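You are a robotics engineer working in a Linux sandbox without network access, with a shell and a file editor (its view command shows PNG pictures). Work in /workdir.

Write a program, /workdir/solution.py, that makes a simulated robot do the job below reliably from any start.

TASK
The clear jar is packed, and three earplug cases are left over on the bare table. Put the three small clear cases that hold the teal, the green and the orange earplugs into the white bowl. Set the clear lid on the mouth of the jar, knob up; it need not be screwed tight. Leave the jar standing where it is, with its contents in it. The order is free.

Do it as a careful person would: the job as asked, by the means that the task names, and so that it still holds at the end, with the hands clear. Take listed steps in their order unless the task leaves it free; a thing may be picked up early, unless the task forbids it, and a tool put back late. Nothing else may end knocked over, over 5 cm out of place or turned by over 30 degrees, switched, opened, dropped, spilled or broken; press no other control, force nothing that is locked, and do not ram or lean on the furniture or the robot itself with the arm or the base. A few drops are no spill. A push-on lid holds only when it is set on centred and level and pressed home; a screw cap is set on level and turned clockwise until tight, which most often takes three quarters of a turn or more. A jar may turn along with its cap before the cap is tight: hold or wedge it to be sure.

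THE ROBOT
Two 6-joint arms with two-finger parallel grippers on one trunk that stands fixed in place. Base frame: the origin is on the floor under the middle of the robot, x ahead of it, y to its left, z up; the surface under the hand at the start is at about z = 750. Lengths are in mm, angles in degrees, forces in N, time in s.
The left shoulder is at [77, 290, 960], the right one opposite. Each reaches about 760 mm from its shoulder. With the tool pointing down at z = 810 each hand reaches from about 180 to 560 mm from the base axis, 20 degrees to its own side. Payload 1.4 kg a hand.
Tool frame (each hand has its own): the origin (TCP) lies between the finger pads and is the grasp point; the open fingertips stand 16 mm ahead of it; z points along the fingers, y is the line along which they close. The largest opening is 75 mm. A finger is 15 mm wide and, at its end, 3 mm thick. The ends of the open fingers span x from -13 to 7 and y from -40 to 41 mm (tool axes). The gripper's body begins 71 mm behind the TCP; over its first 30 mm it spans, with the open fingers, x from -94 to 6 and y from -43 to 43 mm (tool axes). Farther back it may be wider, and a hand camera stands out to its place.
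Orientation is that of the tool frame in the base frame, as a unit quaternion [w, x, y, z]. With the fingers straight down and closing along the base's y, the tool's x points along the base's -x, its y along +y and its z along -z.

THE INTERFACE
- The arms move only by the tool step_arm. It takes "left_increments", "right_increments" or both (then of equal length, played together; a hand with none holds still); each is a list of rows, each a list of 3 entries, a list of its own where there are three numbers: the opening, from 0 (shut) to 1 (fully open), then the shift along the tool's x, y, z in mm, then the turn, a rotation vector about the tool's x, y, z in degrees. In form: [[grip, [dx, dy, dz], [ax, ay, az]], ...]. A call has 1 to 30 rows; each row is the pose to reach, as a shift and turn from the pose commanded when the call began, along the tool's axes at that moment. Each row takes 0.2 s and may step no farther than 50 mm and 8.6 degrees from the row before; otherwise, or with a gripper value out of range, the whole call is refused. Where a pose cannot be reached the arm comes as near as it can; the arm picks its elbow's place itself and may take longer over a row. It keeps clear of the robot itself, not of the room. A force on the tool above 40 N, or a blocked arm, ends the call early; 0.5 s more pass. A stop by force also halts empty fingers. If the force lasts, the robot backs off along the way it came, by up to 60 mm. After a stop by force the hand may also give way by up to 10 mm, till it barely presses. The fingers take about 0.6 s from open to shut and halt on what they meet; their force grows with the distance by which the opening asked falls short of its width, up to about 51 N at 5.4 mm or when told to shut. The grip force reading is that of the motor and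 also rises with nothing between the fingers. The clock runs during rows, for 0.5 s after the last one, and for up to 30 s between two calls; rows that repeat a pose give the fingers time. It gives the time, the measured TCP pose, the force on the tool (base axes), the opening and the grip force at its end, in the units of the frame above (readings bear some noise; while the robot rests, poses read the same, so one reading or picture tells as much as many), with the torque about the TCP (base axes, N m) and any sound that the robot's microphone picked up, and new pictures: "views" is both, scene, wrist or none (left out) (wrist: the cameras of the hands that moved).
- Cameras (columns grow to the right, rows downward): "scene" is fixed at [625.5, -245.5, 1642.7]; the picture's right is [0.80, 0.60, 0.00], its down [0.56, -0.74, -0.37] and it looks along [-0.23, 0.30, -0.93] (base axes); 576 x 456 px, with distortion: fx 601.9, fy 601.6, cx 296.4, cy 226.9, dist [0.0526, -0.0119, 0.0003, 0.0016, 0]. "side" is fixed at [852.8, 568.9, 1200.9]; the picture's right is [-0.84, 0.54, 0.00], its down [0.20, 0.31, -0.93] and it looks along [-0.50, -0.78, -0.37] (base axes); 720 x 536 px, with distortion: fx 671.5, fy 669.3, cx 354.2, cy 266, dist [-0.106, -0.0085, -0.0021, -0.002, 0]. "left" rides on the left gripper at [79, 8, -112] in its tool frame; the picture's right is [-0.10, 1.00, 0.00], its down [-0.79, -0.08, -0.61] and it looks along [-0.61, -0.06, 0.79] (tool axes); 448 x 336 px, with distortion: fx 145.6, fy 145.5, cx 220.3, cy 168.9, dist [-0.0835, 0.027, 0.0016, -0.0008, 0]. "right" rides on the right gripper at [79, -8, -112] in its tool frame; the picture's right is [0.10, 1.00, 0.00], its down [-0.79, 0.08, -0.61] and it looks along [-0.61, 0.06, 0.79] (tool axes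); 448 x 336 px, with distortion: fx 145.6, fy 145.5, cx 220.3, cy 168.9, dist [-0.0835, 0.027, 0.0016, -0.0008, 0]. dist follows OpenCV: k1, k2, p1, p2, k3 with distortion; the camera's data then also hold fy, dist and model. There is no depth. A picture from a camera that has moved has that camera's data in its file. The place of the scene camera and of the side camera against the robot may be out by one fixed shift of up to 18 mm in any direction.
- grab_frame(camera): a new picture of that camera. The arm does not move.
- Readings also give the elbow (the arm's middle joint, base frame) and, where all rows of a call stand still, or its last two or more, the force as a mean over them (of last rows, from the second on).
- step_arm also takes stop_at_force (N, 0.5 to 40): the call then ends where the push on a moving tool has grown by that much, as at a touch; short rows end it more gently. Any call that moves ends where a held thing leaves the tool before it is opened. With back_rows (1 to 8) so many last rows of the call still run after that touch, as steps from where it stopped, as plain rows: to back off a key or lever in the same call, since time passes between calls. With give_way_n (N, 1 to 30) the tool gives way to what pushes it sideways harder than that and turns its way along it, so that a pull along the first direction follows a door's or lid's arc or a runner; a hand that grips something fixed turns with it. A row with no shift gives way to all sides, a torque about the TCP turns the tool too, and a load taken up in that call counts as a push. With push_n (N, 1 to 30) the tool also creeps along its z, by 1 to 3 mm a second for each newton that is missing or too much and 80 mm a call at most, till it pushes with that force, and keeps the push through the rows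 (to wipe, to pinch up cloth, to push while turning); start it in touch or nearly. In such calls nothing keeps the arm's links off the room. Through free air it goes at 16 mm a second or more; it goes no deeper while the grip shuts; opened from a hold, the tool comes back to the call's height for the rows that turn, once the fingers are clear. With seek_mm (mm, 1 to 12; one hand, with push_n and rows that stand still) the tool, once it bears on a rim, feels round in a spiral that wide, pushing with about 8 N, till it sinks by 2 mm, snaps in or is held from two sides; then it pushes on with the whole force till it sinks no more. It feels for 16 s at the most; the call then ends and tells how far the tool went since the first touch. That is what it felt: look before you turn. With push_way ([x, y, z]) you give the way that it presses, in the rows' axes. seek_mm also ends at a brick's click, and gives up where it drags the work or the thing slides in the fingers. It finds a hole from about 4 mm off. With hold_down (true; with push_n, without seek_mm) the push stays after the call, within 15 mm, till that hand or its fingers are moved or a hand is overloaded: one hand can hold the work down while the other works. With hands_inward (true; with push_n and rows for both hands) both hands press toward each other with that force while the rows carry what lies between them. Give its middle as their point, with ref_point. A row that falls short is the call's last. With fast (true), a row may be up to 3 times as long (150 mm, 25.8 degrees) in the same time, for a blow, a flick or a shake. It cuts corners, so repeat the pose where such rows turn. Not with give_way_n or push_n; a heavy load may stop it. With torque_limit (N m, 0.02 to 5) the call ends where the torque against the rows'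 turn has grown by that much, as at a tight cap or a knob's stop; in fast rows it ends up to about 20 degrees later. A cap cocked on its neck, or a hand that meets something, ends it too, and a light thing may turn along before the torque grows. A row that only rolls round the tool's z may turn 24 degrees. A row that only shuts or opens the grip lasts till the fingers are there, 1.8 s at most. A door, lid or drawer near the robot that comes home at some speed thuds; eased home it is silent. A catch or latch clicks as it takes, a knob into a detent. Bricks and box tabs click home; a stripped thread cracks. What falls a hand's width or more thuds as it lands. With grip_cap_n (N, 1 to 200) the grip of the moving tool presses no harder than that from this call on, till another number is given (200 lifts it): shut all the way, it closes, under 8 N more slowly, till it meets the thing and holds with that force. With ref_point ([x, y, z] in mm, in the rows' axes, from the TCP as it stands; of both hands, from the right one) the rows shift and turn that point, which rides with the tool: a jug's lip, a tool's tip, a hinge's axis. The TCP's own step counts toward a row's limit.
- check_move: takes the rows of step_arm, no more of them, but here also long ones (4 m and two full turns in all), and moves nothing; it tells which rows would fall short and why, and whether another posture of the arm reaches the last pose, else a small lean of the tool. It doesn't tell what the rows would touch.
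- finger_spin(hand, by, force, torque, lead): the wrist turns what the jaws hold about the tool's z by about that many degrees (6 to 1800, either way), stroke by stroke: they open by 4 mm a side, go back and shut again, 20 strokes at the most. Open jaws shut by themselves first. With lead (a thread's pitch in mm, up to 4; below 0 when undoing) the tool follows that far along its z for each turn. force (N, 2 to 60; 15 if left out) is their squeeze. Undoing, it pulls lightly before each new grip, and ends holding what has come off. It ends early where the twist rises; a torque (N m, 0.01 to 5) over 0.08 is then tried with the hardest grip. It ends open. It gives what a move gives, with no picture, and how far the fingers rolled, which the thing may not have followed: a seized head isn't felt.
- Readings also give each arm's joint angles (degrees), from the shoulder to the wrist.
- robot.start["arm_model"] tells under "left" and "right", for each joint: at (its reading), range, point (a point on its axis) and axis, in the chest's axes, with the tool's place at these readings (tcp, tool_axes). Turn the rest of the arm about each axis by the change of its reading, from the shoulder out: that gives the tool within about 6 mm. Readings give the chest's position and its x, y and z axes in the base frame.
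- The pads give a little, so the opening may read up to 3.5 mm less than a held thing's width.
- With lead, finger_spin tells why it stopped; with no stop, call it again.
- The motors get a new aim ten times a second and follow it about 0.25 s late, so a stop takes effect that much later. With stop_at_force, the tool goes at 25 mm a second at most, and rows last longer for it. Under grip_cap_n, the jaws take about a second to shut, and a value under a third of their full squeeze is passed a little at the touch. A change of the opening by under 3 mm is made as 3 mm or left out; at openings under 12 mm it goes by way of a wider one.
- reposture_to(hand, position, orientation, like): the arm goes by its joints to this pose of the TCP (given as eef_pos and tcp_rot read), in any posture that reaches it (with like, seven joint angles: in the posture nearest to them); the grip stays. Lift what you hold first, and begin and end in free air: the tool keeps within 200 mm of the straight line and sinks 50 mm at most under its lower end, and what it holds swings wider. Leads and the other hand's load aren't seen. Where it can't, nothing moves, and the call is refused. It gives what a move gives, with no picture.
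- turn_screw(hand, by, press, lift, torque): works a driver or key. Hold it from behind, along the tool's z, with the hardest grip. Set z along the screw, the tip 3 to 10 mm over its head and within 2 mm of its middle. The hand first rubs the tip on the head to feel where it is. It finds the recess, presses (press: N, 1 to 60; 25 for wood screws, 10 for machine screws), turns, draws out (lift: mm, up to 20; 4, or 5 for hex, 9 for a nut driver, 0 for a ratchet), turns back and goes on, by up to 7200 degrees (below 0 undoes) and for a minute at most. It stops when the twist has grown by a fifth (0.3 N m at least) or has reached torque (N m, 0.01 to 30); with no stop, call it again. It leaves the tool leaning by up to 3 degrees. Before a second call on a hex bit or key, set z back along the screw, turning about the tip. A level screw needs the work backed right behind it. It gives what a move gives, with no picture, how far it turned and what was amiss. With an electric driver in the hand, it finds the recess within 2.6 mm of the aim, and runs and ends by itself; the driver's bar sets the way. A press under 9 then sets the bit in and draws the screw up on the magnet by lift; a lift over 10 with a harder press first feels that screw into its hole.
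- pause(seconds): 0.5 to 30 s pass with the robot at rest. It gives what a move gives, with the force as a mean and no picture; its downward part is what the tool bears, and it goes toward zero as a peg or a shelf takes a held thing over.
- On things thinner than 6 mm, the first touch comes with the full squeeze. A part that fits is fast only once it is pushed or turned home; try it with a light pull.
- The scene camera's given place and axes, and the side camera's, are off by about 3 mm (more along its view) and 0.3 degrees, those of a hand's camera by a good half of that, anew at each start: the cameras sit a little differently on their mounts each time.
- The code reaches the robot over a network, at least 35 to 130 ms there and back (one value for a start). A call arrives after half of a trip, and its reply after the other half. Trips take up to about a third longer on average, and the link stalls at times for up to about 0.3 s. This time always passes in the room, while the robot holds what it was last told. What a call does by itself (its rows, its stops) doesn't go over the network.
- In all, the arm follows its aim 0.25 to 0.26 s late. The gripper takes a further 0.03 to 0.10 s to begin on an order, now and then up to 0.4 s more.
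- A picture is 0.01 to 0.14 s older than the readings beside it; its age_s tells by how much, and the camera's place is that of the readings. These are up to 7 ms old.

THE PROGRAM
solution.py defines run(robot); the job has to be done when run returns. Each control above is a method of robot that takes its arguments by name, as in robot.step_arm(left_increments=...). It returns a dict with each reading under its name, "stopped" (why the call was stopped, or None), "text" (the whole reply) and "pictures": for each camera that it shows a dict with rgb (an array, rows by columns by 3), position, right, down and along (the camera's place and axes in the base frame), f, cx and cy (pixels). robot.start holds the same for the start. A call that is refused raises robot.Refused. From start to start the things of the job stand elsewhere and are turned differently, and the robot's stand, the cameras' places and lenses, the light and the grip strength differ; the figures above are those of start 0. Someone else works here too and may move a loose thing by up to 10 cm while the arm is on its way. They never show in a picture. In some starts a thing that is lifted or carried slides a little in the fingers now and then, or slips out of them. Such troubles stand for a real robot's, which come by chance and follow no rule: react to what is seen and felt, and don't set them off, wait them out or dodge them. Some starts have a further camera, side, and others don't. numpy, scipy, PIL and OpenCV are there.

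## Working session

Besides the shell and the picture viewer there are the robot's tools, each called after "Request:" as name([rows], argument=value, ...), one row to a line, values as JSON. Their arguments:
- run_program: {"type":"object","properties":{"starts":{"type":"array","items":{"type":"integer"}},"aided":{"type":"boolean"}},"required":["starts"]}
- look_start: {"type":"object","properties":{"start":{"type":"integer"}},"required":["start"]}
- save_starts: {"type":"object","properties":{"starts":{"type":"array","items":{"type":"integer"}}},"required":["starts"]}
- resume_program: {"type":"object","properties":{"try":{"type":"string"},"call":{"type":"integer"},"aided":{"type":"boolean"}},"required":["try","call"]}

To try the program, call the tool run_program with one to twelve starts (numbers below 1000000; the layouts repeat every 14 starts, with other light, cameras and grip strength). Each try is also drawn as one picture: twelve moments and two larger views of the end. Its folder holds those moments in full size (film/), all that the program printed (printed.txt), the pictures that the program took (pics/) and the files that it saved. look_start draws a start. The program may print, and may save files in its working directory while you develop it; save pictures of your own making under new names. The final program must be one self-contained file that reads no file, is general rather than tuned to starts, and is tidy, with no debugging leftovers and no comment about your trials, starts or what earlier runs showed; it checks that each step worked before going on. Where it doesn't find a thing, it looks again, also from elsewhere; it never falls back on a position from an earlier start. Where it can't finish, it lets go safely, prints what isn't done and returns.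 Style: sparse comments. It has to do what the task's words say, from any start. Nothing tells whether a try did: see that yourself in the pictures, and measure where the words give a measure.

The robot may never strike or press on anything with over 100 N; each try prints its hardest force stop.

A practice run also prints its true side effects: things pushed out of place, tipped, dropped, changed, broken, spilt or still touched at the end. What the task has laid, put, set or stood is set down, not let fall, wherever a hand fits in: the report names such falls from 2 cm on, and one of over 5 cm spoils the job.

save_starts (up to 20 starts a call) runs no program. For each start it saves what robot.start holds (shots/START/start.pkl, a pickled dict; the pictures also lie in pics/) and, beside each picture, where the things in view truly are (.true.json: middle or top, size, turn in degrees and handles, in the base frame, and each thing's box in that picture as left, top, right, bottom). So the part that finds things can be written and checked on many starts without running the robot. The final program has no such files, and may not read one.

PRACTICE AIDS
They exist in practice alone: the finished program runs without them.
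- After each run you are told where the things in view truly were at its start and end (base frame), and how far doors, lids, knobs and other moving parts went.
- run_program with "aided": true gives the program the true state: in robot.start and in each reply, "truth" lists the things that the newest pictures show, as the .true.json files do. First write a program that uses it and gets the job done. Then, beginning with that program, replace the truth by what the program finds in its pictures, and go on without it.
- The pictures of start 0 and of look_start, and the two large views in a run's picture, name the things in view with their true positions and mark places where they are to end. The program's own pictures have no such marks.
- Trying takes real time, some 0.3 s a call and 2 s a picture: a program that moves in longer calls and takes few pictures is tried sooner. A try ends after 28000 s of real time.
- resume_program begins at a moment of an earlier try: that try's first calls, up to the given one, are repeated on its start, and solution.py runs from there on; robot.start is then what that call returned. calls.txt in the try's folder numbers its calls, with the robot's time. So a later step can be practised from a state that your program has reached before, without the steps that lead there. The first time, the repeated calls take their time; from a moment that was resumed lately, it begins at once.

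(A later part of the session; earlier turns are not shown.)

Request:
run_program(starts=[15,17,19,20,22,26], aided=true)

```text
start 15: the program ran to its end; ended at 892 s after 311 calls; force stops 0; side effects: none; picture: runs/021_start15/film.png
truly, at the start (base frame, mm): earplug case middle [420.0, -72.0, 755.0], turned 170.0 degrees; bowl middle [535.0, -209.0, 773.0], turned -59.0 degrees; earplug case middle [345.0, -104.0, 755.0], turned 170.0 degrees; earplug case middle [307.0, -48.0, 755.0], turned 98.0 degrees; jar lid middle [410.0, 70.0, 772.0], turned 180.0 degrees; knobbed jar middle [578.0, 25.0, 800.0], turned -77.0 degrees; case lid middle [345.0, -104.0, 765.0], turned to -0.0 degrees (shut 0.0, open 170.0); earplug middle [338.0, -104.0, 757.0], turned -97.0 degrees; earplug middle [352.0, -105.0, 757.0], turned 83.0 degrees; case lid middle [307.0, -48.0, 765.0], turned to -0.0 degrees (shut 0.0, open 170.0); earplug middle [309.0, -55.0, 757.0], turned 11.0 degrees; earplug middle [305.0, -41.0, 757.0], turned -169.0 degrees; case lid middle [420.0, -72.0, 765.0], turned to -0.0 degrees (shut 0.0, open 170.0); earplug middle [413.0, -71.0, 757.0], turned -97.0 degrees; earplug middle [427.0, -72.0, 757.0], turned 83.0 degrees; case lid middle [578.0, 25.0, 785.0], turned to -0.0 degrees (shut 0.0, open 170.0)
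truly, at the end (base frame, mm): earplug case middle [547.0, -211.0, 762.0], turned -168.0 degrees; bowl middle [537.0, -215.0, 773.0], turned -58.0 degrees; earplug case middle [553.0, -237.0, 778.0], turned 119.0 degrees; earplug case middle [520.0, -211.0, 773.0], turned 89.0 degrees; jar lid middle [568.0, 37.0, 867.0], turned -149.0 degrees; knobbed jar middle [578.0, 25.0, 800.0], turned -77.0 degrees; case lid middle [514.0, -213.0, 781.0], turned to -0.0 degrees (shut 0.0, open 170.0); earplug middle [516.0, -220.0, 771.0], turned -10.0 degrees; earplug middle [516.0, -209.0, 773.0], turned 169.0 degrees; case lid middle [554.0, -239.0, 787.0], turned to -0.0 degrees (shut 0.0, open 170.0); earplug middle [551.0, -235.0, 780.0], turned -153.0 degrees; earplug middle [537.0, -210.0, 764.0], turned -80.0 degrees; earplug middle [559.0, -245.0, 777.0], turned 28.0 degrees; case lid middle [547.0, -211.0, 772.0], turned to -0.0 degrees (shut 0.0, open 170.0); earplug middle [548.0, -211.0, 764.0], turned 100.0 degrees; case lid middle [603.0, 442.0, 769.0], turned to -0.0 degrees (shut 0.0, open 170.0)
truly, parts that move: case lid turns from 0 (shut) to 170 (open) degrees: -0 at the start, -0 to -0 on the way, -0 at the end; case lid turns from 0 (shut) to 170 (open) degrees: -0 at the start, -0 to -0 on the way, -0 at the end; case lid turns from 0 (shut) to 170 (open) degrees: -0 at the start, -0 to -0 on the way, -0 at the end; case lid turns from 0 (shut) to 170 (open) degrees: -0 at the start, -0 to -0 on the way, -0 at the end; case lid turns from 0 (shut) to 170 (open) degrees: -0 at the start, -0 to -0 on the way, -0 at the end; case lid turns from 0 (shut) to 170 (open) degrees: -0 at the start, -0 to -0 on the way, -0 at the end; case lid turns from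 0 (shut) to 170 (open) degrees: -0 at the start, -0 to -0 on the way, -0 at the end; case lid turns from 0 (shut) to 170 (open) degrees: -0 at the start, -0 to -0 on the way, -0 at the end
Beginning again: injected drop.
Beginning again: the lid does not look as expected.
Beginning again: injected drop.
Beginning again: the lid cannot be reached.
Beginning again: the lid cannot be reached.
Beginning again: the lid cannot be reached.
Beginning again: the lid cannot be reached.
Not done: the lid is not seated on the jar.

start 17: the program ran to its end; ended at 968 s after 264 calls; force stops 0; side effects: jar/cap was dropped, not set down; case was dropped, not set down; earplug case was let fall 7 cm into its place; picture: runs/021_start17/film.png
truly, at the start (base frame, mm): earplug case middle [446.0, 13.0, 755.0], turned -128.0 degrees; bowl middle [554.0, -122.0, 773.0], turned -27.0 degrees; earplug case middle [389.0, -81.0, 755.0], turned 13.0 degrees; earplug case middle [313.0, -22.0, 755.0], turned 153.0 degrees; jar lid middle [410.0, 120.0, 772.0], turned 180.0 degrees; knobbed jar middle [542.0, 69.0, 800.0], turned 6.0 degrees; case lid middle [389.0, -81.0, 765.0], turned to -0.0 degrees (shut 0.0, open 170.0); case lid middle [313.0, -22.0, 765.0], turned to -0.0 degrees (shut 0.0, open 170.0); earplug middle [382.0, -84.0, 757.0], turned -74.0 degrees; earplug middle [319.0, -24.0, 757.0], turned 66.0 degrees; earplug middle [395.0, -79.0, 757.0], turned 106.0 degrees; earplug middle [307.0, -20.0, 757.0], turned -114.0 degrees; case lid middle [446.0, 13.0, 765.0], turned to -0.0 degrees (shut 0.0, open 170.0); earplug middle [442.0, 7.0, 757.0], turned -34.0 degrees; earplug middle [449.0, 19.0, 757.0], turned 145.0 degrees; earplug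 middle [535.0, 67.0, 777.0]
truly, at the end (base frame, mm): earplug case middle [537.0, -131.0, 766.0], turned -67.0 degrees; bowl middle [554.0, -122.0, 773.0], turned -27.0 degrees; earplug case middle [574.0, -116.0, 767.0], turned -69.0 degrees; earplug case middle [558.0, -97.0, 778.0], turned 97.0 degrees; jar lid middle [453.0, 151.0, 769.0], turned -20.0 degrees; knobbed jar middle [541.0, 68.0, 800.0], turned 7.0 degrees; case lid middle [539.0, -130.0, 776.0], turned to -0.0 degrees (shut 0.0, open 170.0); earplug middle [540.0, -137.0, 768.0], turned 26.0 degrees; earplug middle [534.0, -125.0, 768.0], turned -155.0 degrees; earplug middle [554.0, -97.0, 779.0], turned 19.0 degrees; case lid middle [553.0, -91.0, 786.0], turned to -0.0 degrees (shut 0.0, open 170.0); case lid middle [571.0, -117.0, 776.0], turned to -0.0 degrees (shut 0.0, open 170.0); earplug middle [572.0, -120.0, 768.0], turned 23.0 degrees; earplug middle [554.0, -89.0, 773.0], turned -160.0 degrees; earplug middle [567.0, -108.0, 768.0], turned -159.0 degrees
truly, parts that move: case lid turns from 0 (shut) to 170 (open) degrees: -0 at the start, -0 to -0 on the way, -0 at the end; case lid turns from 0 (shut) to 170 (open) degrees: -0 at the start, -0 to -0 on the way, -0 at the end; case lid turns from 0 (shut) to 170 (open) degrees: -0 at the start, -0 to -0 on the way, -0 at the end; case lid turns from 0 (shut) to 170 (open) degrees: -0 at the start, -0 to -0 on the way, -0 at the end; case lid turns from 0 (shut) to 170 (open) degrees: -0 at the start, -0 to -0 on the way, -0 at the end; case lid turns from 0 (shut) to 170 (open) degrees: -0 at the start, -0 to -0 on the way, -0 at the end; case lid turns from 0 (shut) to 170 (open) degrees: -0 at the start, -0 to -0 on the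 way, -0 at the end; case lid turns from 0 (shut) to 170 (open) degrees: -0 at the start, -0 to -0 on the way, -0 at the end
Beginning again: injected drop.
Beginning again: injected drop.
Beginning again: the left arm stopped: stopped in row 9 (left hand): the held thing left the tool; the commanded pose is now the measured one.
Beginning again: the lid does not look as expected.
Beginning again: the lid does not look as expected.
Beginning again: the lid does not look as expected.
Beginning again: the lid does not look as expected.
Beginning again: the lid does not look as expected.
Not done: the teal or green case was not found on the table, nor set into the bowl.
Not done: the lid is not seated on the jar.

start 19: the program ran to its end; ended at 488 s after 204 calls; force stops 0; side effects: none; picture: runs/021_start19/film.png
truly, at the start (base frame, mm): earplug case middle [360.0, -28.0, 755.0], turned 21.0 degrees; bowl middle [510.0, -187.0, 773.0], turned -110.0 degrees; earplug case middle [318.0, -110.0, 755.0], turned -134.0 degrees; earplug case middle [250.0, -30.0, 755.0], turned 104.0 degrees; jar lid middle [360.0, 70.0, 772.0], turned 180.0 degrees; knobbed jar middle [529.0, 30.0, 800.0], turned 60.0 degrees; case lid middle [318.0, -110.0, 765.0], turned to -0.0 degrees (shut 0.0, open 170.0); earplug middle [314.0, -115.0, 757.0], turned -41.0 degrees; earplug middle [322.0, -105.0, 757.0], turned 139.0 degrees; case lid middle [250.0, -30.0, 765.0], turned to -0.0 degrees (shut 0.0, open 170.0); case lid middle [360.0, -28.0, 765.0], turned to -0.0 degrees (shut 0.0, open 170.0); earplug middle [252.0, -36.0, 757.0], turned 17.0 degrees; earplug middle [354.0, -32.0, 757.0], turned -66.0 degrees; earplug middle [248.0, -24.0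, 757.0], turned -163.0 degrees; earplug middle [366.0, -25.0, 757.0], turned 114.0 degrees; case lid middle [529.0, 30.0, 785.0], turned to -0.0 degrees (shut 0.0, open 170.0)
truly, at the end (base frame, mm): earplug case middle [499.0, -190.0, 762.0], turned -75.0 degrees; bowl middle [510.0, -187.0, 773.0], turned -110.0 degrees; earplug case middle [537.0, -182.0, 768.0], turned -75.0 degrees; earplug case middle [494.0, -192.0, 780.0], turned 104.0 degrees; jar lid middle [535.0, 24.0, 863.0], turned -127.0 degrees; knobbed jar middle [535.0, 24.0, 800.0], turned 63.0 degrees; case lid middle [495.0, -192.0, 790.0], turned to -0.0 degrees (shut 0.0, open 170.0); earplug middle [497.0, -199.0, 782.0], turned 17.0 degrees; earplug middle [492.0, -186.0, 782.0], turned -162.0 degrees; case lid middle [499.0, -190.0, 772.0], turned to -0.0 degrees (shut 0.0, open 170.0); earplug middle [499.0, -197.0, 764.0], turned 19.0 degrees; earplug middle [494.0, -184.0, 764.0], turned -162.0 degrees; case lid middle [553.0, 442.0, 769.0], turned to -0.0 degrees (shut 0.0, open 170.0); case lid middle [533.0, -183.0, 778.0], turned to -0.0 degrees (shut 0.0, open 170.0); earplug middle [535.0, -188.0, 769.0], turned 16.0 degrees; spare case middle [553.0, 442.0, 759.0], turned -96.0 degrees
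truly, parts that move: case lid turns from 0 (shut) to 170 (open) degrees: -0 at the start, -0 to -0 on the way, -0 at the end; case lid turns from 0 (shut) to 170 (open) degrees: -0 at the start, -0 to -0 on the way, -0 at the end; case lid turns from 0 (shut) to 170 (open) degrees: -0 at the start, -0 to -0 on the way, -0 at the end; case lid turns from 0 (shut) to 170 (open) degrees: -0 at the start, -0 to -0 on the way, -0 at the end; case lid turns from 0 (shut) to 170 (open) degrees: -0 at the start, -0 to -0 on the way, -0 at the end; case lid turns from 0 (shut) to 170 (open) degrees: -0 at the start, -0 to -0 on the way, -0 at the end; case lid turns from 0 (shut) to 170 (open) degrees: -0 at the start, -0 to -0 on the way, -0 at the end; case lid turns from 0 (shut) to 170 (open) degrees: -0 at the start, -0 to -0 on the way, -0 at the end
Beginning again: injected drop.
Done: the three cases are in the bowl and the lid is on the jar.

start 20: the program ran to its end; ended at 522 s after 214 calls; force stops 0; side effects: none; picture: runs/021_start20/film.png
truly, at the start (base frame, mm): earplug case middle [433.0, 13.0, 755.0], turned -150.0 degrees; bowl middle [532.0, -135.0, 773.0], turned 150.0 degrees; earplug case middle [404.0, -58.0, 755.0], turned 108.0 degrees; earplug case middle [303.0, 4.0, 755.0], turned 160.0 degrees; jar lid middle [410.0, 120.0, 772.0], turned 180.0 degrees; knobbed jar middle [566.0, 39.0, 800.0], turned -97.0 degrees; case lid middle [303.0, 4.0, 765.0], turned to -0.0 degrees (shut 0.0, open 170.0); earplug middle [296.0, 5.0, 757.0], turned -107.0 degrees; earplug middle [310.0, 2.0, 757.0], turned 73.0 degrees; case lid middle [404.0, -58.0, 765.0], turned to -0.0 degrees (shut 0.0, open 170.0); earplug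 middle [407.0, -64.0, 757.0], turned 22.0 degrees; earplug middle [401.0, -52.0, 757.0], turned -159.0 degrees; case lid middle [433.0, 13.0, 765.0], turned to -0.0 degrees (shut 0.0, open 170.0); earplug middle [428.0, 9.0, 757.0], turned -57.0 degrees; earplug middle [439.0, 17.0, 757.0], turned 123.0 degrees; case lid middle [566.0, 39.0, 785.0], turned to -0.0 degrees (shut 0.0, open 170.0)
truly, at the end (base frame, mm): earplug case middle [521.0, -140.0, 762.0], turned -68.0 degrees; bowl middle [532.0, -136.0, 773.0], turned 151.0 degrees; earplug case middle [556.0, -127.0, 768.0], turned 112.0 degrees; earplug case middle [516.0, -153.0, 780.0], turned 108.0 degrees; jar lid middle [567.0, 36.0, 863.0], turned -154.0 degrees; knobbed jar middle [567.0, 36.0, 800.0], turned -87.0 degrees; case lid middle [516.0, -153.0, 790.0], turned to -0.0 degrees (shut 0.0, open 170.0); earplug middle [519.0, -160.0, 782.0], turned 22.0 degrees; earplug middle [514.0, -148.0, 782.0], turned -158.0 degrees; case lid middle [521.0, -140.0, 772.0], turned to -0.0 degrees (shut 0.0, open 170.0); earplug middle [524.0, -145.0, 764.0], turned 26.0 degrees; earplug middle [521.0, -132.0, 764.0], turned -157.0 degrees; case lid middle [553.0, -128.0, 778.0], turned to -0.0 degrees (shut 0.0, open 170.0); earplug middle [556.0, -135.0, 769.0], turned 24.0 degrees; earplug middle [551.0, -123.0, 769.0], turned -156.0 degrees
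truly, parts that move: case lid turns from 0 (shut) to 170 (open) degrees: -0 at the start, -0 to -0 on the way, -0 at the end; case lid turns from 0 (shut) to 170 (open) degrees: -0 at the start, -0 to -0 on the way, -0 at the end; case lid turns from 0 (shut) to 170 (open) degrees: -0 at the start, -0 to -0 on the way, -0 at the end; case lid turns from 0 (shut) to 170 (open) degrees: -0 at the start, -0 to -0 on the way, -0 at the end; case lid turns from 0 (shut) to 170 (open) degrees: -0 at the start, -0 to -0 on the way, -0 at the end; case lid turns from 0 (shut) to 170 (open) degrees: -0 at the start, -0 to -0 on the way, -0 at the end; case lid turns from 0 (shut) to 170 (open) degrees: -0 at the start, -0 to -0 on the way, -0 at the end; case lid turns from 0 (shut) to 170 (open) degrees: -0 at the start, -0 to -0 on the way, -0 at the end
Beginning again: injected.
Done: the three cases are in the bowl and the lid is on the jar.

start 22: the program ran to its end; ended at 917 s after 359 calls; force stops 0; side effects: none; picture: runs/021_start22/film.png
truly, at the start (base frame, mm): earplug case middle [447.0, 79.0, 755.0], turned 120.0 degrees; bowl middle [553.0, -31.0, 773.0], turned -178.0 degrees; earplug case middle [435.0, -33.0, 755.0], turned -115.0 degrees; earplug case middle [318.0, 46.0, 755.0], turned 163.0 degrees; jar lid middle [410.0, 170.0, 772.0], turned 180.0 degrees; knobbed jar middle [579.0, 150.0, 800.0], turned 95.0 degrees; case lid middle [318.0, 46.0, 765.0], turned to -0.0 degrees (shut 0.0, open 170.0); earplug middle [311.0, 47.0, 757.0], turned -104.0 degrees; earplug middle [325.0, 45.0, 757.0], turned 76.0 degrees; case lid middle [435.0, -33.0, 765.0], turned to -0.0 degrees (shut 0.0, open 170.0); earplug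 middle [433.0, -40.0, 757.0], turned -22.0 degrees; earplug middle [437.0, -27.0, 757.0], turned 158.0 degrees; case lid middle [447.0, 79.0, 765.0], turned to -0.0 degrees (shut 0.0, open 170.0); earplug middle [443.0, 84.0, 757.0], turned -147.0 degrees; earplug middle [452.0, 73.0, 757.0], turned 33.0 degrees; case lid middle [579.0, 150.0, 785.0], turned to -0.0 degrees (shut 0.0, open 170.0)
truly, at the end (base frame, mm): earplug case middle [542.0, -38.0, 767.0], turned 119.0 degrees; bowl middle [553.0, -31.0, 773.0], turned -178.0 degrees; earplug case middle [575.0, -18.0, 768.0], turned -61.0 degrees; earplug case middle [576.0, -31.0, 785.0], turned -151.0 degrees; jar lid middle [580.0, 146.0, 863.0], turned -173.0 degrees; knobbed jar middle [580.0, 146.0, 800.0], turned 104.0 degrees; case lid middle [540.0, -39.0, 777.0], turned to -0.0 degrees (shut 0.0, open 170.0)
truly, parts that move: case lid turns from 0 (shut) to 170 (open) degrees: -0 at the start, -0 to -0 on the way, -0 at the end; case lid turns from 0 (shut) to 170 (open) degrees: -0 at the start, -0 to -0 on the way, -0 at the end; case lid turns from 0 (shut) to 170 (open) degrees: -0 at the start, -0 to -0 on the way, -0 at the end; case lid turns from 0 (shut) to 170 (open) degrees: -0 at the start, -0 to -0 on the way, -0 at the end; ceiling light switch turns from -6 (shut) to 6 (open) degrees: 6 at the start, 6 to 6 on the way, 6 at the end; case lid turns from 0 (shut) to 170 (open) degrees: -0 at the start, -0 to -0 on the way, -0 at the end; case lid turns from 0 (shut) to 170 (open) degrees: -0 at the start, -0 to -0 on the way, -0 at the end; case lid turns from 0 (shut) to 170 (open) degrees: -0 at the start, -0 to -0 on the way, -0 at the end
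Beginning again: injected drop.
Beginning again: injected drop.
Beginning again: the lid cannot be reached.
Beginning again: the left arm cannot reach there.
Done: the three cases are in the bowl and the lid is on the jar.

start 26: the program ran to its end; ended at 501 s after 218 calls; force stops 0; side effects: none; picture: runs/021_start26/film.png
truly, at the start (base frame, mm): earplug case middle [450.0, 27.0, 755.0], turned 138.0 degrees; bowl middle [570.0, -201.0, 773.0], turned -112.0 degrees; earplug case middle [410.0, -60.0, 755.0], turned -85.0 degrees; earplug case middle [324.0, 5.0, 755.0], turned 90.0 degrees; jar lid middle [410.0, 120.0, 772.0], turned 180.0 degrees; knobbed jar middle [575.0, 81.0, 800.0], turned -102.0 degrees; case lid middle [410.0, -60.0, 765.0], turned to -0.0 degrees (shut 0.0, open 170.0); case lid middle [324.0, 5.0, 765.0], turned to -0.0 degrees (shut 0.0, open 170.0); earplug middle [411.0, -67.0, 757.0], turned 8.0 degrees; earplug middle [323.0, 12.0, 757.0], turned -177.0 degrees; earplug middle [409.0, -53.0, 757.0], turned -172.0 degrees; earplug middle [325.0, -2.0, 757.0], turned 3.0 degrees; case lid middle [450.0, 27.0, 765.0], turned to -0.0 degrees (shut 0.0, open 170.0); earplug middle [445.0, 31.0, 757.0], turned -129.0 degrees; earplug middle [456.0, 23.0, 757.0], turned 51.0 degrees; case lid middle [575.0, 81.0, 785.0], turned to -0.0 degrees (shut 0.0, open 170.0)
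truly, at the end (base frame, mm): earplug case middle [549.0, -204.0, 767.0], turned 100.0 degrees; bowl middle [570.0, -201.0, 773.0], turned -112.0 degrees; earplug case middle [590.0, -198.0, 766.0], turned -81.0 degrees; earplug case middle [576.0, -177.0, 778.0], turned 77.0 degrees; jar lid middle [583.0, 77.0, 863.0], turned -155.0 degrees; knobbed jar middle [583.0, 77.0, 800.0], turned -99.0 degrees; case lid middle [552.0, -204.0, 777.0], turned to -0.0 degrees (shut 0.0, open 170.0); earplug middle [552.0, -212.0, 768.0], turned 12.0 degrees; earplug middle [549.0, -198.0, 769.0], turned -168.0 degrees; earplug middle [574.0, -176.0, 780.0], turned 4.0 degrees; case lid middle [574.0, -169.0, 783.0], turned to -0.0 degrees (shut 0.0, open 170.0); case lid middle [587.0, -199.0, 776.0], turned to -0.0 degrees (shut 0.0, open 170.0); earplug middle [575.0, -170.0, 771.0], turned -174.0 degrees; earplug middle [589.0, -205.0, 768.0], turned 12.0 degrees; earplug middle [586.0, -192.0, 768.0], turned -168.0 degrees
truly, parts that move: case lid turns from 0 (shut) to 170 (open) degrees: -0 at the start, -0 to -0 on the way, -0 at the end; case lid turns from 0 (shut) to 170 (open) degrees: -0 at the start, -0 to -0 on the way, -0 at the end; case lid turns from 0 (shut) to 170 (open) degrees: -0 at the start, -0 to -0 on the way, -0 at the end; case lid turns from 0 (shut) to 170 (open) degrees: -0 at the start, -0 to -0 on the way, -0 at the end; case lid turns from 0 (shut) to 170 (open) degrees: -0 at the start, -0 to -0 on the way, -0 at the end; case lid turns from 0 (shut) to 170 (open) degrees: -0 at the start, -0 to -0 on the way, -0 at the end; case lid turns from 0 (shut) to 170 (open) degrees: -0 at the start, -0 to -0 on the way, -0 at the end; case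 lid turns from 0 (shut) to 170 (open) degrees: -0 at the start, -0 to -0 on the way, -0 at the end
Beginning again: injected drop.
Done: the three cases are in the bowl and the lid is on the jar.
```

```bash
cd /workdir; grep -n -E "INJECT|TROUBLE|inspect|dropped|check_move|lid 0|locate lid|survey lid|seated|lift off" runs/021_start15/out.txt | cut -c1-260 | tail -40; echo; grep -n -E "INJECT|TROUBLE|inspect|dropped|check_move|lid 0|locate lid|survey lid|seated|lift off" runs/021_start22/out.txt | cut -c1-260 | tail -32
```

```text
166:[143] INJECT ('shift', 'lid', (50, -40))
171:[148] follow lid 0.0 [-45.7  32.3   0. ]
172:[148] TROUBLE the lid does not look as expected
178:[154] survey lid 0.01 [468.8  36.5 750. ] vs true [ 58.8 -33.5]
179:[154] locate lid 0.95  [418.9  76.5 750. ] vs true [8.9 6.5]
202:[180] lid 0.78 0.85 err [ 8.9 -3.2 -1.1  2.2 -1.9  0.6] knob [-0.4  0.1  5.9] rim 123.9 rel [ -7.    6.6 118.2] [-6.8  5.3] true [ -7.   8. 118.] tilt 8 jar [578.  25.] 0
203:[180] INJECT ('drop', 'lid', 1)
206:[183] dropped [('earpl', [547, -211, 762], 0, None), ('bowl', [537, -215, 773], 0, None), ('earpl', [553, -237, 778], 15, None), ('earpl', [520, -211, 773], 41, None), ('jar l', [568, 37, 867], 23, None), ('knobb', [578, 25, 800], 0, None)]
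207:[183] TROUBLE injected drop
214:[190] locate lid 0.47  [778.8  78.7 750. ] vs true [210.8  41.7]
221:[194] locate lid 0.5  [414.6 -65.4 750. ] vs true [-153.4 -102.4]
226:[200] locate lid 0.55  [670.1 312.4 750. ] vs true [102.1 275.4]
230:[206] locate lid 0.62  [778.8  90.6 750. ] vs true [210.8  53.6]
234:[212] locate lid 0.74  [776.4  88.1 750. ] vs true [208.4  51.1]
237:[215] TROUBLE the lid cannot be reached
241:[217] survey lid 0.0 [771.9  90.3 750. ] vs true [203.9  53.3]
242:[217] locate lid 0.44  [778.7  78.6 750. ] vs true [210.7  41.6]
249:[221] locate lid 0.48  [413. -64. 750.] vs true [-155. -101.]
254:[227] locate lid 0.54  [669.8 305.7 750. ] vs true [101.8 268.7]
258:[233] locate lid 0.61  [ 602.6 -240.7  750. ] vs true [  34.6 -277.7]
262:[239] locate lid 0.74  [776.3  88.9 750. ] vs true [208.3  51.9]
265:[242] TROUBLE the lid cannot be reached
269:[244] survey lid 0.0 [771.8  90.6 750. ] vs true [203.8  53.6]
270:[244] locate lid 0.47  [778.8  78.5 750. ] vs true [210.8  41.5]
277:[248] locate lid 0.48  [415.2 -65.5 750. ] vs true [-152.8 -102.5]
282:[254] locate lid 0.54  [669.8 306.1 750. ] vs true [101.8 269.1]
286:[260] locate lid 0.7  [782.  90. 750.] vs true [214.  53.]
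289:[263] TROUBLE the lid cannot be reached
293:[265] survey lid 0.0 [779.6  88.5 750. ] vs true [211.6  51.5]
294:[265] locate lid 0.47  [778.7  78.7 750. ] vs true [210.7  41.7]
301:[269] locate lid 0.5  [409.9 -62.6 750. ] vs true [-158.1  -99.6]
306:[275] locate lid 0.56  [667.1 314.6 750. ] vs true [ 99.1 277.6]
310:[281] locate lid 0.65  [ 603.5 -238.5  750. ] vs true [  35.5 -275.5]
313:[284] TROUBLE the lid cannot be reached
317:[286] survey lid -0.0 [ 600.4 -235.4  750. ] vs true [  32.4 -272.4]
318:[286] locate lid 0.46  [778.7  78.7 750. ] vs true [210.7  41.7]
325:[290] locate lid 0.48  [410.5 -62.5 750. ] vs true [-157.5  -99.5]
330:[296] locate lid 0.56  [666.6 316.  750. ] vs true [ 98.6 279. ]
334:[302] locate lid 0.34  [431.8 233.8 750. ] vs true [-136.2  196.8]
339:[308] locate lid 0.63  [832.8  63.6 750. ] vs true [264.8  26.6]

146:[141] survey lid 0.99 [406.1 171.3 750. ] vs true [-3.9  1.3]
184:[176] survey lid 0.98 [406.2 171.3 750. ] vs true [-3.8  1.3]
205:[199] INJECT ('drop', 'lid', 'over')
208:[202] dropped [('earpl', [542, -38, 767], 17, None), ('bowl', [553, -31, 773], 0, None), ('earpl', [575, -18, 768], 21, None), ('earpl', [576, -31, 785], 21, None), ('jar l', [573, 143, 867], 18, None), ('knobb', [579, 150, 800], 0, None)]
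209:[202] TROUBLE injected drop
215:[208] locate lid 0.32  [766.8 169.5 750. ] vs true [193.8  26.5]
225:[212] locate lid 0.38  [486.3  32.6 750. ] vs true [ -86.7 -110.4]
230:[218] locate lid 0.08  [ 468.6 -114.6  750. ] vs true [-104.4 -257.6]
234:[224] locate lid 0.63  [780.5 131.5 750. ] vs true [207.5 -11.5]
240:[230] follow lid 0.35 [ 54.3 -38.5   0. ]
245:[236] follow lid 0.43 [ 91.2 125.9   0. ]
247:[239] TROUBLE the lid cannot be reached
251:[241] survey lid 0.15 [772.9 131.2 750. ] vs true [199.9 -11.8]
252:[241] locate lid 0.32  [766.9 169.9 750. ] vs true [193.9  26.9]
262:[245] locate lid 0.45  [489.4  42.2 750. ] vs true [ -83.6 -100.8]
266:[251] locate lid 0.48  [845.  341.5 750. ] vs true [272.  198.5]
270:[257] locate lid 0.5  [792.8 147.1 750. ] vs true [219.8   4.1]
274:[263] locate lid 0.52  [771.5  77.  750. ] vs true [198.5 -66. ]
278:[270] inspect 0.8 0.17 [-2.5 -1.9 97.1] [ -5.6 -17.4] [-6. -7. 95.] tilt 18 jar [579. 150.] 0
281:[279] lid 0.7 0.69 err [-7.4  5.3 -4.   2.2  1.2 -0.8] knob [24.  -1.6 39.5] rim 111.7 rel [-1.7 -2.9 98.8] [ -1.2 -19.6] true [-6. -7. 95.] tilt 18 jar [579. 150.] 0
284:[282] lid 0.71 0.72 err [-7.2  5.2 -4.3  1.9  1.5 -0.8] knob [18.3  8.9 13.1] rim 102.2 rel [-2.3 -0.  93.8] [-12.2  -3.6] true [-6. -7. 95.] tilt 18 jar [579. 150.] 0
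294:[292] lift off [-1.2  0.3 11.7] [-4.6 -1.4  0. ] [ -4.  -1. 105.] tilt 11 jar [573. 149.] 0
296:[294] TROUBLE the left arm cannot reach there
313:[311] locate lid 1.0  [431.9  84.7 750. ] vs true [-4.1  1.7]
336:[337] lid 0.67 0.72 err [-6.9  1.3 -7.   2.2  1.2 -1. ] knob [1.6 0.8 6.3] rim 122.1 rel [ -5.9   2.1 115.9] [-8.8  3.2] true [ -9.   4. 117.] tilt 6 jar [573. 149.] 0
339:[340] lid 0.73 0.76 err [-6.2  2.4 -6.8  2.2  1.1 -0.8] knob [4.  0.4 5.7] rim 118.2 rel [ -7.7   4.3 110.8] [-11.   3.] true [-10.   6. 113.] tilt 6 jar [573. 149.] 0
341:[342] lid 0.78 0.82 err [-5.8  3.6 -5.2  2.1  1.1 -0.7] knob [3.4 0.  6.3] rim 103.9 rel [-8.6  4.2 99.3] [-6.8  1.2] true [-10.   5. 102.] tilt 3 jar [573. 149.] 0
343:[344] lid 0.76 0.77 err [-5.8  4.7 -4.8  2.1  1.4 -0.7] knob [4.2 1.1 5.9] rim 104.4 rel [-3.2  2.  99.3] [-7.   3.3] true [ -4.   2. 101.] tilt 4 jar [577. 147.] 0
345:[346] lid 0.75 0.75 err [-6.1  5.5 -4.1  2.   1.3 -0.8] knob [3.6 1.2 5.7] rim 104.5 rel [ 0.3  0.4 99.5] [-6.8  3.3] true [ -1.   0. 100.] tilt 4 jar [579. 146.] 0
347:[348] lid 0.76 0.76 err [-6.3  6.1 -2.6  1.9  1.1 -0.9] knob [4.5 0.9 4.8] rim 93.5 rel [-0.6  1.3 92.7] [-1.1 -0.2] true [ 1. -1. 92.] tilt 5 jar [581. 146.] 1
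352:[354] lid 0.75 0.76 err [-6.5  6.1 -2.5  2.   1.2 -1. ] knob [10.3  1.5  7.4] rim 94.6 rel [-1.4  1.  91.5] [-4.3  2.2] true [ 0.  0. 91.] tilt 0 jar [580. 146.] 0
354:[354] seated True
```

```bash
cd /workdir; grep -n -E "INJECT|TROUBLE|inspect|dropped|check_move|lid 0|locate |survey lid|seated|lift off|look lid|gripped|lifted" runs/021_start17/out.txt | cut -c1-300 | tail -70
```

```text
43:[34] TROUBLE injected drop
49:[40] survey lid 1.01 [409.6 130.1 750. ] vs true [-0.4 10.1]
52:[40] locate teal or green case 0.0 False False 
56:[44] locate teal or green case 0.0 False False 
60:[50] locate teal or green case 0.0 False False 
64:[56] locate teal or green case 0.0 False False 
68:[62] locate teal or green case 0.0 False False 
70:[65] locate teal or green case 0.38 True [433.6  48.6 750. ] vs true [-12.4  35.6]
74:[70] locate teal or green case 0.0 False False 
87:[88] gripped [('earpl', [446, 12, 755], 0, None), ('bowl', [554, -122, 773], 0, None), ('earpl', [569, -118, 765], 9, None), ('earpl', [313, -22, 755], 0, None), ('jar l', [410, 120, 772], 0, None), ('knobb', [542, 69, 800], 0, None)]
89:[90] lifted [('earpl', [443, 10, 788], 1, None), ('bowl', [554, -122, 773], 0, None), ('earpl', [569, -118, 765], 9, None), ('earpl', [313, -22, 755], 0, None), ('jar l', [410, 120, 772], 0, None), ('knobb', [542, 69, 800], 0, None)]
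110:[108] survey lid 1.02 [409.6 130.  750. ] vs true [-0.4 10. ]
112:[108] locate teal or green case 0.0 False False 
116:[112] locate teal or green case 0.0 False False 
120:[118] locate teal or green case 0.0 False False 
124:[124] locate teal or green case 0.0 False False 
128:[130] locate teal or green case 0.0 False False 
130:[133] locate teal or green case 0.0 False False 
143:[147] gripped [('earpl', [538, -130, 766], 13, None), ('bowl', [554, -122, 773], 0, None), ('earpl', [574, -115, 767], 16, None), ('earpl', [315, -23, 755], 0, None), ('jar l', [410, 120, 772], 0, None), ('knobb', [542, 69, 800], 0, None)]
145:[149] lifted [('earpl', [538, -130, 766], 13, None), ('bowl', [554, -122, 773], 0, None), ('earpl', [574, -115, 767], 16, None), ('earpl', [313, -25, 790], 1, None), ('jar l', [410, 120, 772], 0, None), ('knobb', [542, 69, 800], 0, None)]
166:[167] survey lid 1.01 [409.6 130.  750. ] vs true [-0.4 10. ]
167:[167] locate teal or green case 0.0 False False 
170:[173] look lid  err [ 2.2 15.7 -8.2  1.8  2.7  0.9] moved [ 1.1 -1.   0. ] {'bow0': 0.94, 'jar1': 0.71, 'lid2': 0.89}
172:[177] look lid  err [ 4.2 15.9 -7.3  1.6  3.7  0.7] moved [ 0.  -0.7  0. ] {'bow0': 0.77, 'jar1': 0.61, 'lid2': 0.89}
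174:[180] look lid  err [ 5.  15.8 -7.3  1.7  3.7  0.8] moved [ 1.3 -0.7  0. ] {'bow0': 0.0, 'jar1': 0.83, 'lid2': 0.85}
177:[184] gripped [('earpl', [537, -131, 766], 14, None), ('bowl', [554, -122, 773], 0, None), ('earpl', [574, -116, 767], 16, None), ('earpl', [558, -97, 778], 43, None), ('jar l', [411, 119, 772], 0, None), ('knobb', [542, 69, 800], 0, None)]
179:[186] lifted [('earpl', [537, -131, 766], 14, None), ('bowl', [554, -122, 773], 0, None), ('earpl', [574, -116, 767], 16, None), ('earpl', [558, -97, 778], 43, None), ('jar l', [409, 120, 809], 0, None), ('knobb', [542, 69, 800], 0, None)]
187:[193] lid 0.69 0.78 err [  1.    9.  -10.2   2.4   2.3  -0.2] knob [-2.4  0.9  4.8] rim 121.8 rel [ -7.1   4.5 117.2] [-6.1  3.3] true [ -8.   7. 117.] tilt 4 jar [542.  69.] 0
189:[195] lid 0.72 0.8 err [  1.8  10.6 -11.1   2.2   2.4   0.1] knob [-2.6  0.2  5.6] rim 115.2 rel [ -5.1   4.1 110.1] [-7.2  2.7] true [ -6.   7. 111.] tilt 6 jar [542.  69.] 0
190:[195] INJECT ('drop', 'lid', 2)
193:[198] dropped [('earpl', [537, -131, 766], 14, None), ('bowl', [554, -122, 773], 0, None), ('earpl', [574, -116, 767], 16, None), ('earpl', [558, -97, 778], 43, None), ('jar l', [533, 76, 868], 20, None), ('knobb', [542, 68, 801], 1, None)]
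194:[198] TROUBLE injected drop
218:[201] TROUBLE the left arm stopped: stopped in row 9 (left hand): the held thing left the tool; the commanded pose is now the measured one
226:[209] locate lid 0.76  [457.9 167.  750. ] vs true [ 4.9 16. ]
227:[209] locate teal or green case 0.47 True [183.8 -36.3 750. ] vs true [-353.2   94.7]
230:[215] look lid  err [ 0.3  5.1 -3.6  2.   1.7 -1.1] moved [0. 0. 0.] {'bow0': 0.7, 'jar1': -0.01, 'lid2': 0.04}
231:[215] look lid 18 err [ -5.4  16.5 -32.2   6.3   3.9  -1.8] moved [-0. -0.  0.] {'bow0': 0.55, 'jar1': -0.07, 'lid2': 0.08}
232:[215] look lid -18 err [ 0.3  5.1 -3.6  2.   1.7 -1.1] moved [0. 0. 0.] {'bow0': 0.7, 'jar1': -0.02, 'lid2': 0.04}
234:[215] follow lid 0.24 [ 22.9 -47.8   0. ]
235:[215] TROUBLE the lid does not look as expected
241:[220] survey lid 0.75 [457.9 166.9 750. ] vs true [ 4.9 15.9]
242:[220] locate teal or green case 0.0 False False 
245:[226] look lid  err [ 0.2 14.8 -6.6  1.5  2.5  0.4] moved [-0. -0.  0.] {'bow0': 0.9, 'jar1': 0.75, 'lid2': 0.04}
246:[226] look lid 18 err [-0.  14.9 -6.5  1.5  2.6  0.4] moved [-0. -0.  0.] {'bow0': 0.9, 'jar1': 0.76, 'lid2': 0.04}
247:[226] look lid -18 err [ 0.3 14.8 -6.7  1.5  2.5  0.4] moved [-0. -0.  0.] {'bow0': 0.9, 'jar1': 0.74, 'lid2': 0.03}
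248:[226] follow lid 0.26 [74.3 53.2 -0. ]
249:[226] TROUBLE the lid does not look as expected
255:[231] survey lid 0.75 [458.  166.9 750. ] vs true [ 5.  15.9]
256:[231] locate teal or green case 0.35 True [169.6 -37.2 750. ] vs true [-367.4   93.8]
259:[237] look lid  err [ 0.2 13.3 -7.3  1.4  2.8  0.7] moved [-0.  0.  0.] {'bow0': 0.87, 'jar1': 0.71, 'lid2': 0.11}
260:[237] look lid 18 err [ 0.1 13.3 -7.3  1.4  2.8  0.8] moved [-0.  0.  0.] {'bow0': 0.87, 'jar1': 0.72, 'lid2': 0.11}
261:[237] look lid -18 err [ 0.2 13.3 -7.3  1.4  2.8  0.7] moved [-0.  0.  0.] {'bow0': 0.87, 'jar1': 0.7, 'lid2': 0.11}
262:[237] follow lid 0.26 [78.  86.3  0. ]
263:[237] TROUBLE the lid does not look as expected
269:[242] survey lid 0.76 [457.9 166.9 750. ] vs true [ 4.9 15.9]
270:[242] locate teal or green case 0.23 False [166.8  -9.5 750. ] vs true [-370.2  121.5]
273:[248] look lid  err [-0.4 19.   4.  -0.2 -4.8  1.5] moved [0. 0. 0.] {'bow0': 0.0, 'jar1': 0.05, 'lid2': 0.03}
274:[248] look lid 18 err [-4.4 21.3  4.   1.3 -3.6  1.2] moved [ 0. -0.  0.] {'bow0': 0.0, 'jar1': 0.57, 'lid2': 0.03}
275:[248] look lid -18 err [-0.4 19.   4.  -0.2 -4.8  1.5] moved [0. 0. 0.] {'bow0': 0.0, 'jar1': 0.05, 'lid2': 0.03}
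276:[248] follow lid 0.19 [80.9 25.4  0. ]
277:[248] TROUBLE the lid does not look as expected
282:[253] survey lid 0.75 [458.  166.9 750. ] vs true [ 5.  15.9]
283:[253] locate teal or green case 0.0 False False 
286:[259] look lid  err [ 0.7 14.9 -6.9  1.4  2.6  0.4] moved [-0.  0.  0.] {'bow0': 0.91, 'jar1': 0.77, 'lid2': 0.05}
287:[259] look lid 18 err [ 0.6 15.  -6.8  1.4  2.6  0.4] moved [-0.  0.  0.] {'bow0': 0.91, 'jar1': 0.78, 'lid2': 0.06}
288:[259] look lid -18 err [ 0.9 14.8 -6.9  1.4  2.6  0.4] moved [-0.  0.  0.] {'bow0': 0.91, 'jar1': 0.75, 'lid2': 0.05}
289:[259] follow lid 0.28 [73.1 54.3 -0. ]
290:[259] TROUBLE the lid does not look as expected
296:[264] survey lid 0.76 [457.9 167.  750. ] vs true [ 4.9 16. ]
297:[264] locate teal or green case 0.0 False False 
```

```bash
cd /workdir; grep -l -E "left the tool|slipped" runs/0*/out.txt; for f in $(grep -l -E "left the tool|slipped" runs/0*/out.txt); do if ! grep -q FAULTS $f; then echo "== $f"; grep -B6 -m1 -E "left the tool|slipped" $f | cut -c1-220; fi; done; ls runs | wc -l; ls runs/021_start15 | grep -E "o_2[01]"
```

```text
runs/018_start30/out.txt
runs/021_start17/out.txt
== runs/018_start30/out.txt
right_grip_force: 0.0
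right_joint angles: [45.8, 48.2, 0.0, 76.4, 24.6, 88.5, -5.3]
right_elbow: [211.0, -144.0, 1135.9]
right joints allow a turn about the tool's z of: [120.0, -110.0]
chest position: [0.0, -0.1, 960.0]
chest axes: [[1.0, 0.0, 0.0], [0.0, 1.0, 0.0], [0.0, 0.0, 1.0]]
stopped in row 10 (right hand): the held thing left the tool; the commanded pose is now the measured one
81
o_200_lookout.png
o_205_look.png
o_206_lookout.png
o_211_look.png
o_212_lookout.png
o_213_look.png
o_217_survey.png
```

```bash
cd /workdir; grep -n -E "gripped|lifted|TROUBLE|trouble|hold |move " runs/018_start30/out.txt | cut -c1-230 | grep -B8 -A2 TROUBLE | head -30
```

```text
21:[20] gripped [('earpl', [433, 63, 755], 0, None), ('bowl', [699, -96, 773], 0, None), ('earpl', [456, -29, 755], 0, None), ('earpl', [324, 80, 755], 0, None), ('jar l', [460, 170, 772], 0, None), ('knobb', [618, 105, 800], 0, N
22:[21]   move right goal [451.3 -24.  808.7] off [-0.9 -1.1 -3.1 -0.3  0.5  0.1] change [-0.0, -3.32, -3.27, 6.58, -0.0, -0.0] lag [0.23, -1.21, 0.01, 0.01, 0.04, 0.37] F [0.33, -0.28, -2.1]
23:[22] lifted [('earpl', [433, 63, 755], 0, None), ('bowl', [699, -96, 773], 0, None), ('earpl', [454, -30, 791], 1, None), ('earpl', [324, 80, 755], 0, None), ('jar l', [460, 170, 772], 0, None), ('knobb', [618, 105, 800], 0, No
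24:[23] hold 0.87 [ 0.5  0.1 -0.6  0.9 -2.9  0.2] 34.8
26:[25]   move right goal [450.4 -25.1 878. ] off [-1.1 -0.1 -2.2 -0.1  0.1 -0. ] change [0.0, -2.95, -11.23, 14.18, 0.0, 0.0] lag [0.16, -0.89, -0.74, 0.54, -0.0, 0.3] F [0.77, -0.21, -2.45]
27:[26]   move right goal [704.9 -87.3 878. ] off [-0.8 -0.5  1.   0.1  0.3 -0.2] change [-16.75, 14.15, -9.69, -50.57, -10.52, -39.8] lag [-0.15, 0.96, -0.26, -0.74, -0.24, -0.48] F [-6.29, -1.48, 0.19]
28:[27]   move right goal [704.9 -87.3 848. ] off [-0.2 -1.1 -1.5  0.1  0.2  0.1] change [0.02, 1.86, 3.64, -5.75, -0.05, -0.28] lag [-0.0, 0.84, 0.07, -0.35, 0.07, -0.42] F [1.14, 0.38, 1.62]
29:[28] hold 0.18 [ 0.  0.  0.  0. -0.  0.] 34.5
32:[28] TROUBLE the bowl does not look as expected
33:[29] trouble [('earpl', [433, 63, 755], 0, None), ('bowl', [699, -96, 773], 0, None), ('earpl', [713, -78, 819], 47, None), ('earpl', [324, 80, 755], 0, None), ('jar l', [460, 170, 772], 0, None), ('knobb', [618, 105, 800], 0, 
34:[31]   move right goal [441.8 -32.9 846.5] off [ 1.1 -1.   0.5 -0.1 -0.1 -0.1] change [16.68, -42.51, 78.19, -35.88, 0.74, -1.3] lag [0.32, -0.89, 0.19, -0.42, 0.19, -0.31] F [4.08, 2.19, -1.64]
--
69:[62] gripped [('earpl', [433, 63, 755], 0, None), ('bowl', [699, -96, 773], 0, None), ('earpl', [459, -26, 755], 1, None), ('earpl', [324, 80, 755], 0, None), ('jar l', [460, 170, 772], 0, None), ('knobb', [618, 105, 800], 0, N
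70:[63]   move right goal [457.2 -18.5 810. ] off [-2.9 -2.2 -6.5 -0.4  0.9  0.1] change [-0.0, -3.43, -3.21, 6.64, -0.0, -0.0] lag [0.06, -1.09, -0.48, 0.33, 0.08, -0.11] F [1.64, 0.46, -2.36]
71:[64] lifted [('earpl', [433, 63, 755], 0, None), ('bowl', [699, -96, 773], 0, None), ('earpl', [456, -28, 789], 0, None), ('earpl', [324, 80, 755], 0, None), ('jar l', [460, 170, 772], 0, None), ('knobb', [618, 105, 800], 0, No
72:[65] hold 0.85 [-1.4 -0.5 -0.8 -1.8 -0.9 -0.5] 36.2
74:[67]   move right goal [454.3 -20.7 878. ] off [-0.5 -1.  -1.3 -0.1  0.3 -0.1] change [0.0, -3.57, -10.79, 14.36, 0.0, 0.0] lag [0.16, -0.9, -0.4, 0.24, 0.16, -0.15] F [1.66, 0.84, -1.79]
75:[68]   move right goal [704.  -86.2 878. ] off [ 1.2  0.1 -1.9  0.1 -0.2 -0.3] change [-15.92, 16.9, -16.09, -49.54, -13.28, -85.64] lag [-0.15, 0.59, -0.3, -0.07, -0.41, -0.49] F [3.83, 1.87, 1.14]
76:[69]   move right goal [704.  -86.2 848. ] off [-0.6 -0.8  0.3 -0.1  0.2  0.1] change [-0.02, 1.07, 4.19, -5.05, -0.23, -0.27] lag [-0.1, 0.86, 0.27, -0.6, -0.34, -0.34] F [1.17, 0.45, 1.66]
77:[70] hold 0.17 [0. 0. 0. 0. 0. 0.] 36.2
80:[70] TROUBLE the bowl does not look as expected
81:[71] trouble [('earpl', [433, 63, 755], 0, None), ('bowl', [699, -96, 773], 0, None), ('earpl', [705, -81, 822], 39, None), ('earpl', [324, 80, 755], 0, None), ('jar l', [460, 170, 772], 0, None), ('knobb', [618, 105, 800], 0, 
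82:[73]   move right goal [447.7 -28.5 848.3] off [ 0.3 -0.9  0.2 -0.3  0.  -0.1] change [17.23, -42.38, 76.61, -34.17, 1.78, -1.06] lag [0.15, -0.76, 0.38, -0.8, -0.16, -0.2] F [3.12, 1.76, -1.54]
--
156:[141]   move right goal [324.7  77.5 769.3] off [-0.1  0.3 -0.9 -0.1  0.2  0. ] change [-0.2, 0.62, 4.42, -6.66, -0.05, 0.7] lag [-0.1, 0.43, 0.77, -0.67, -0.2, 0.18] F [0.11, 0.36, 1.64]
158:[143] gripped [('earpl', [726, -90, 769], 24, None), ('bowl', [699, -96, 773], 0, None), ('earpl', [464, -24, 755], 0, None), ('earpl', [323, 80, 755], 0, None), ('jar l', [460, 170, 772], 0, None), ('knobb', [618, 105, 800], 
159:[144]   move right goal [323.7  76.5 805.7] off [-0.3 -2.1 -5.9 -0.5  0.4  0.1] change [-0.0, -3.29, -3.34, 6.63, -0.0, 0.0] lag [-0.03, -1.06, -0.34, 0.35, -0.27, 0.12] F [-0.27, -0.41, -2.37]
160:[145] lifted [('earpl', [726, -90, 769], 24, None), ('bowl', [699, -96, 773], 0, None), ('earpl', [464, -24, 755], 0, None), ('earpl', [322, 79, 789], 1, None), ('jar l', [460, 170, 772], 0, None), ('knobb', [618, 105, 800], 0
161:[146] hold 0.59 [ 1.8  0.  -2.1  4.8 -2.7 -0.1] 34.8
163:[148]   move right goal [323.4  74.4 848. ] off [-0.2 -0.7 -2.9 -0.3  0.3  0. ] change [0.0, -2.58, -6.42, 9.0, 0.0, 0.0] lag [0.02, -1.17, -0.1, 0.13, -0.16, 0.19] F [-0.36, -0.35, -2.64]
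```

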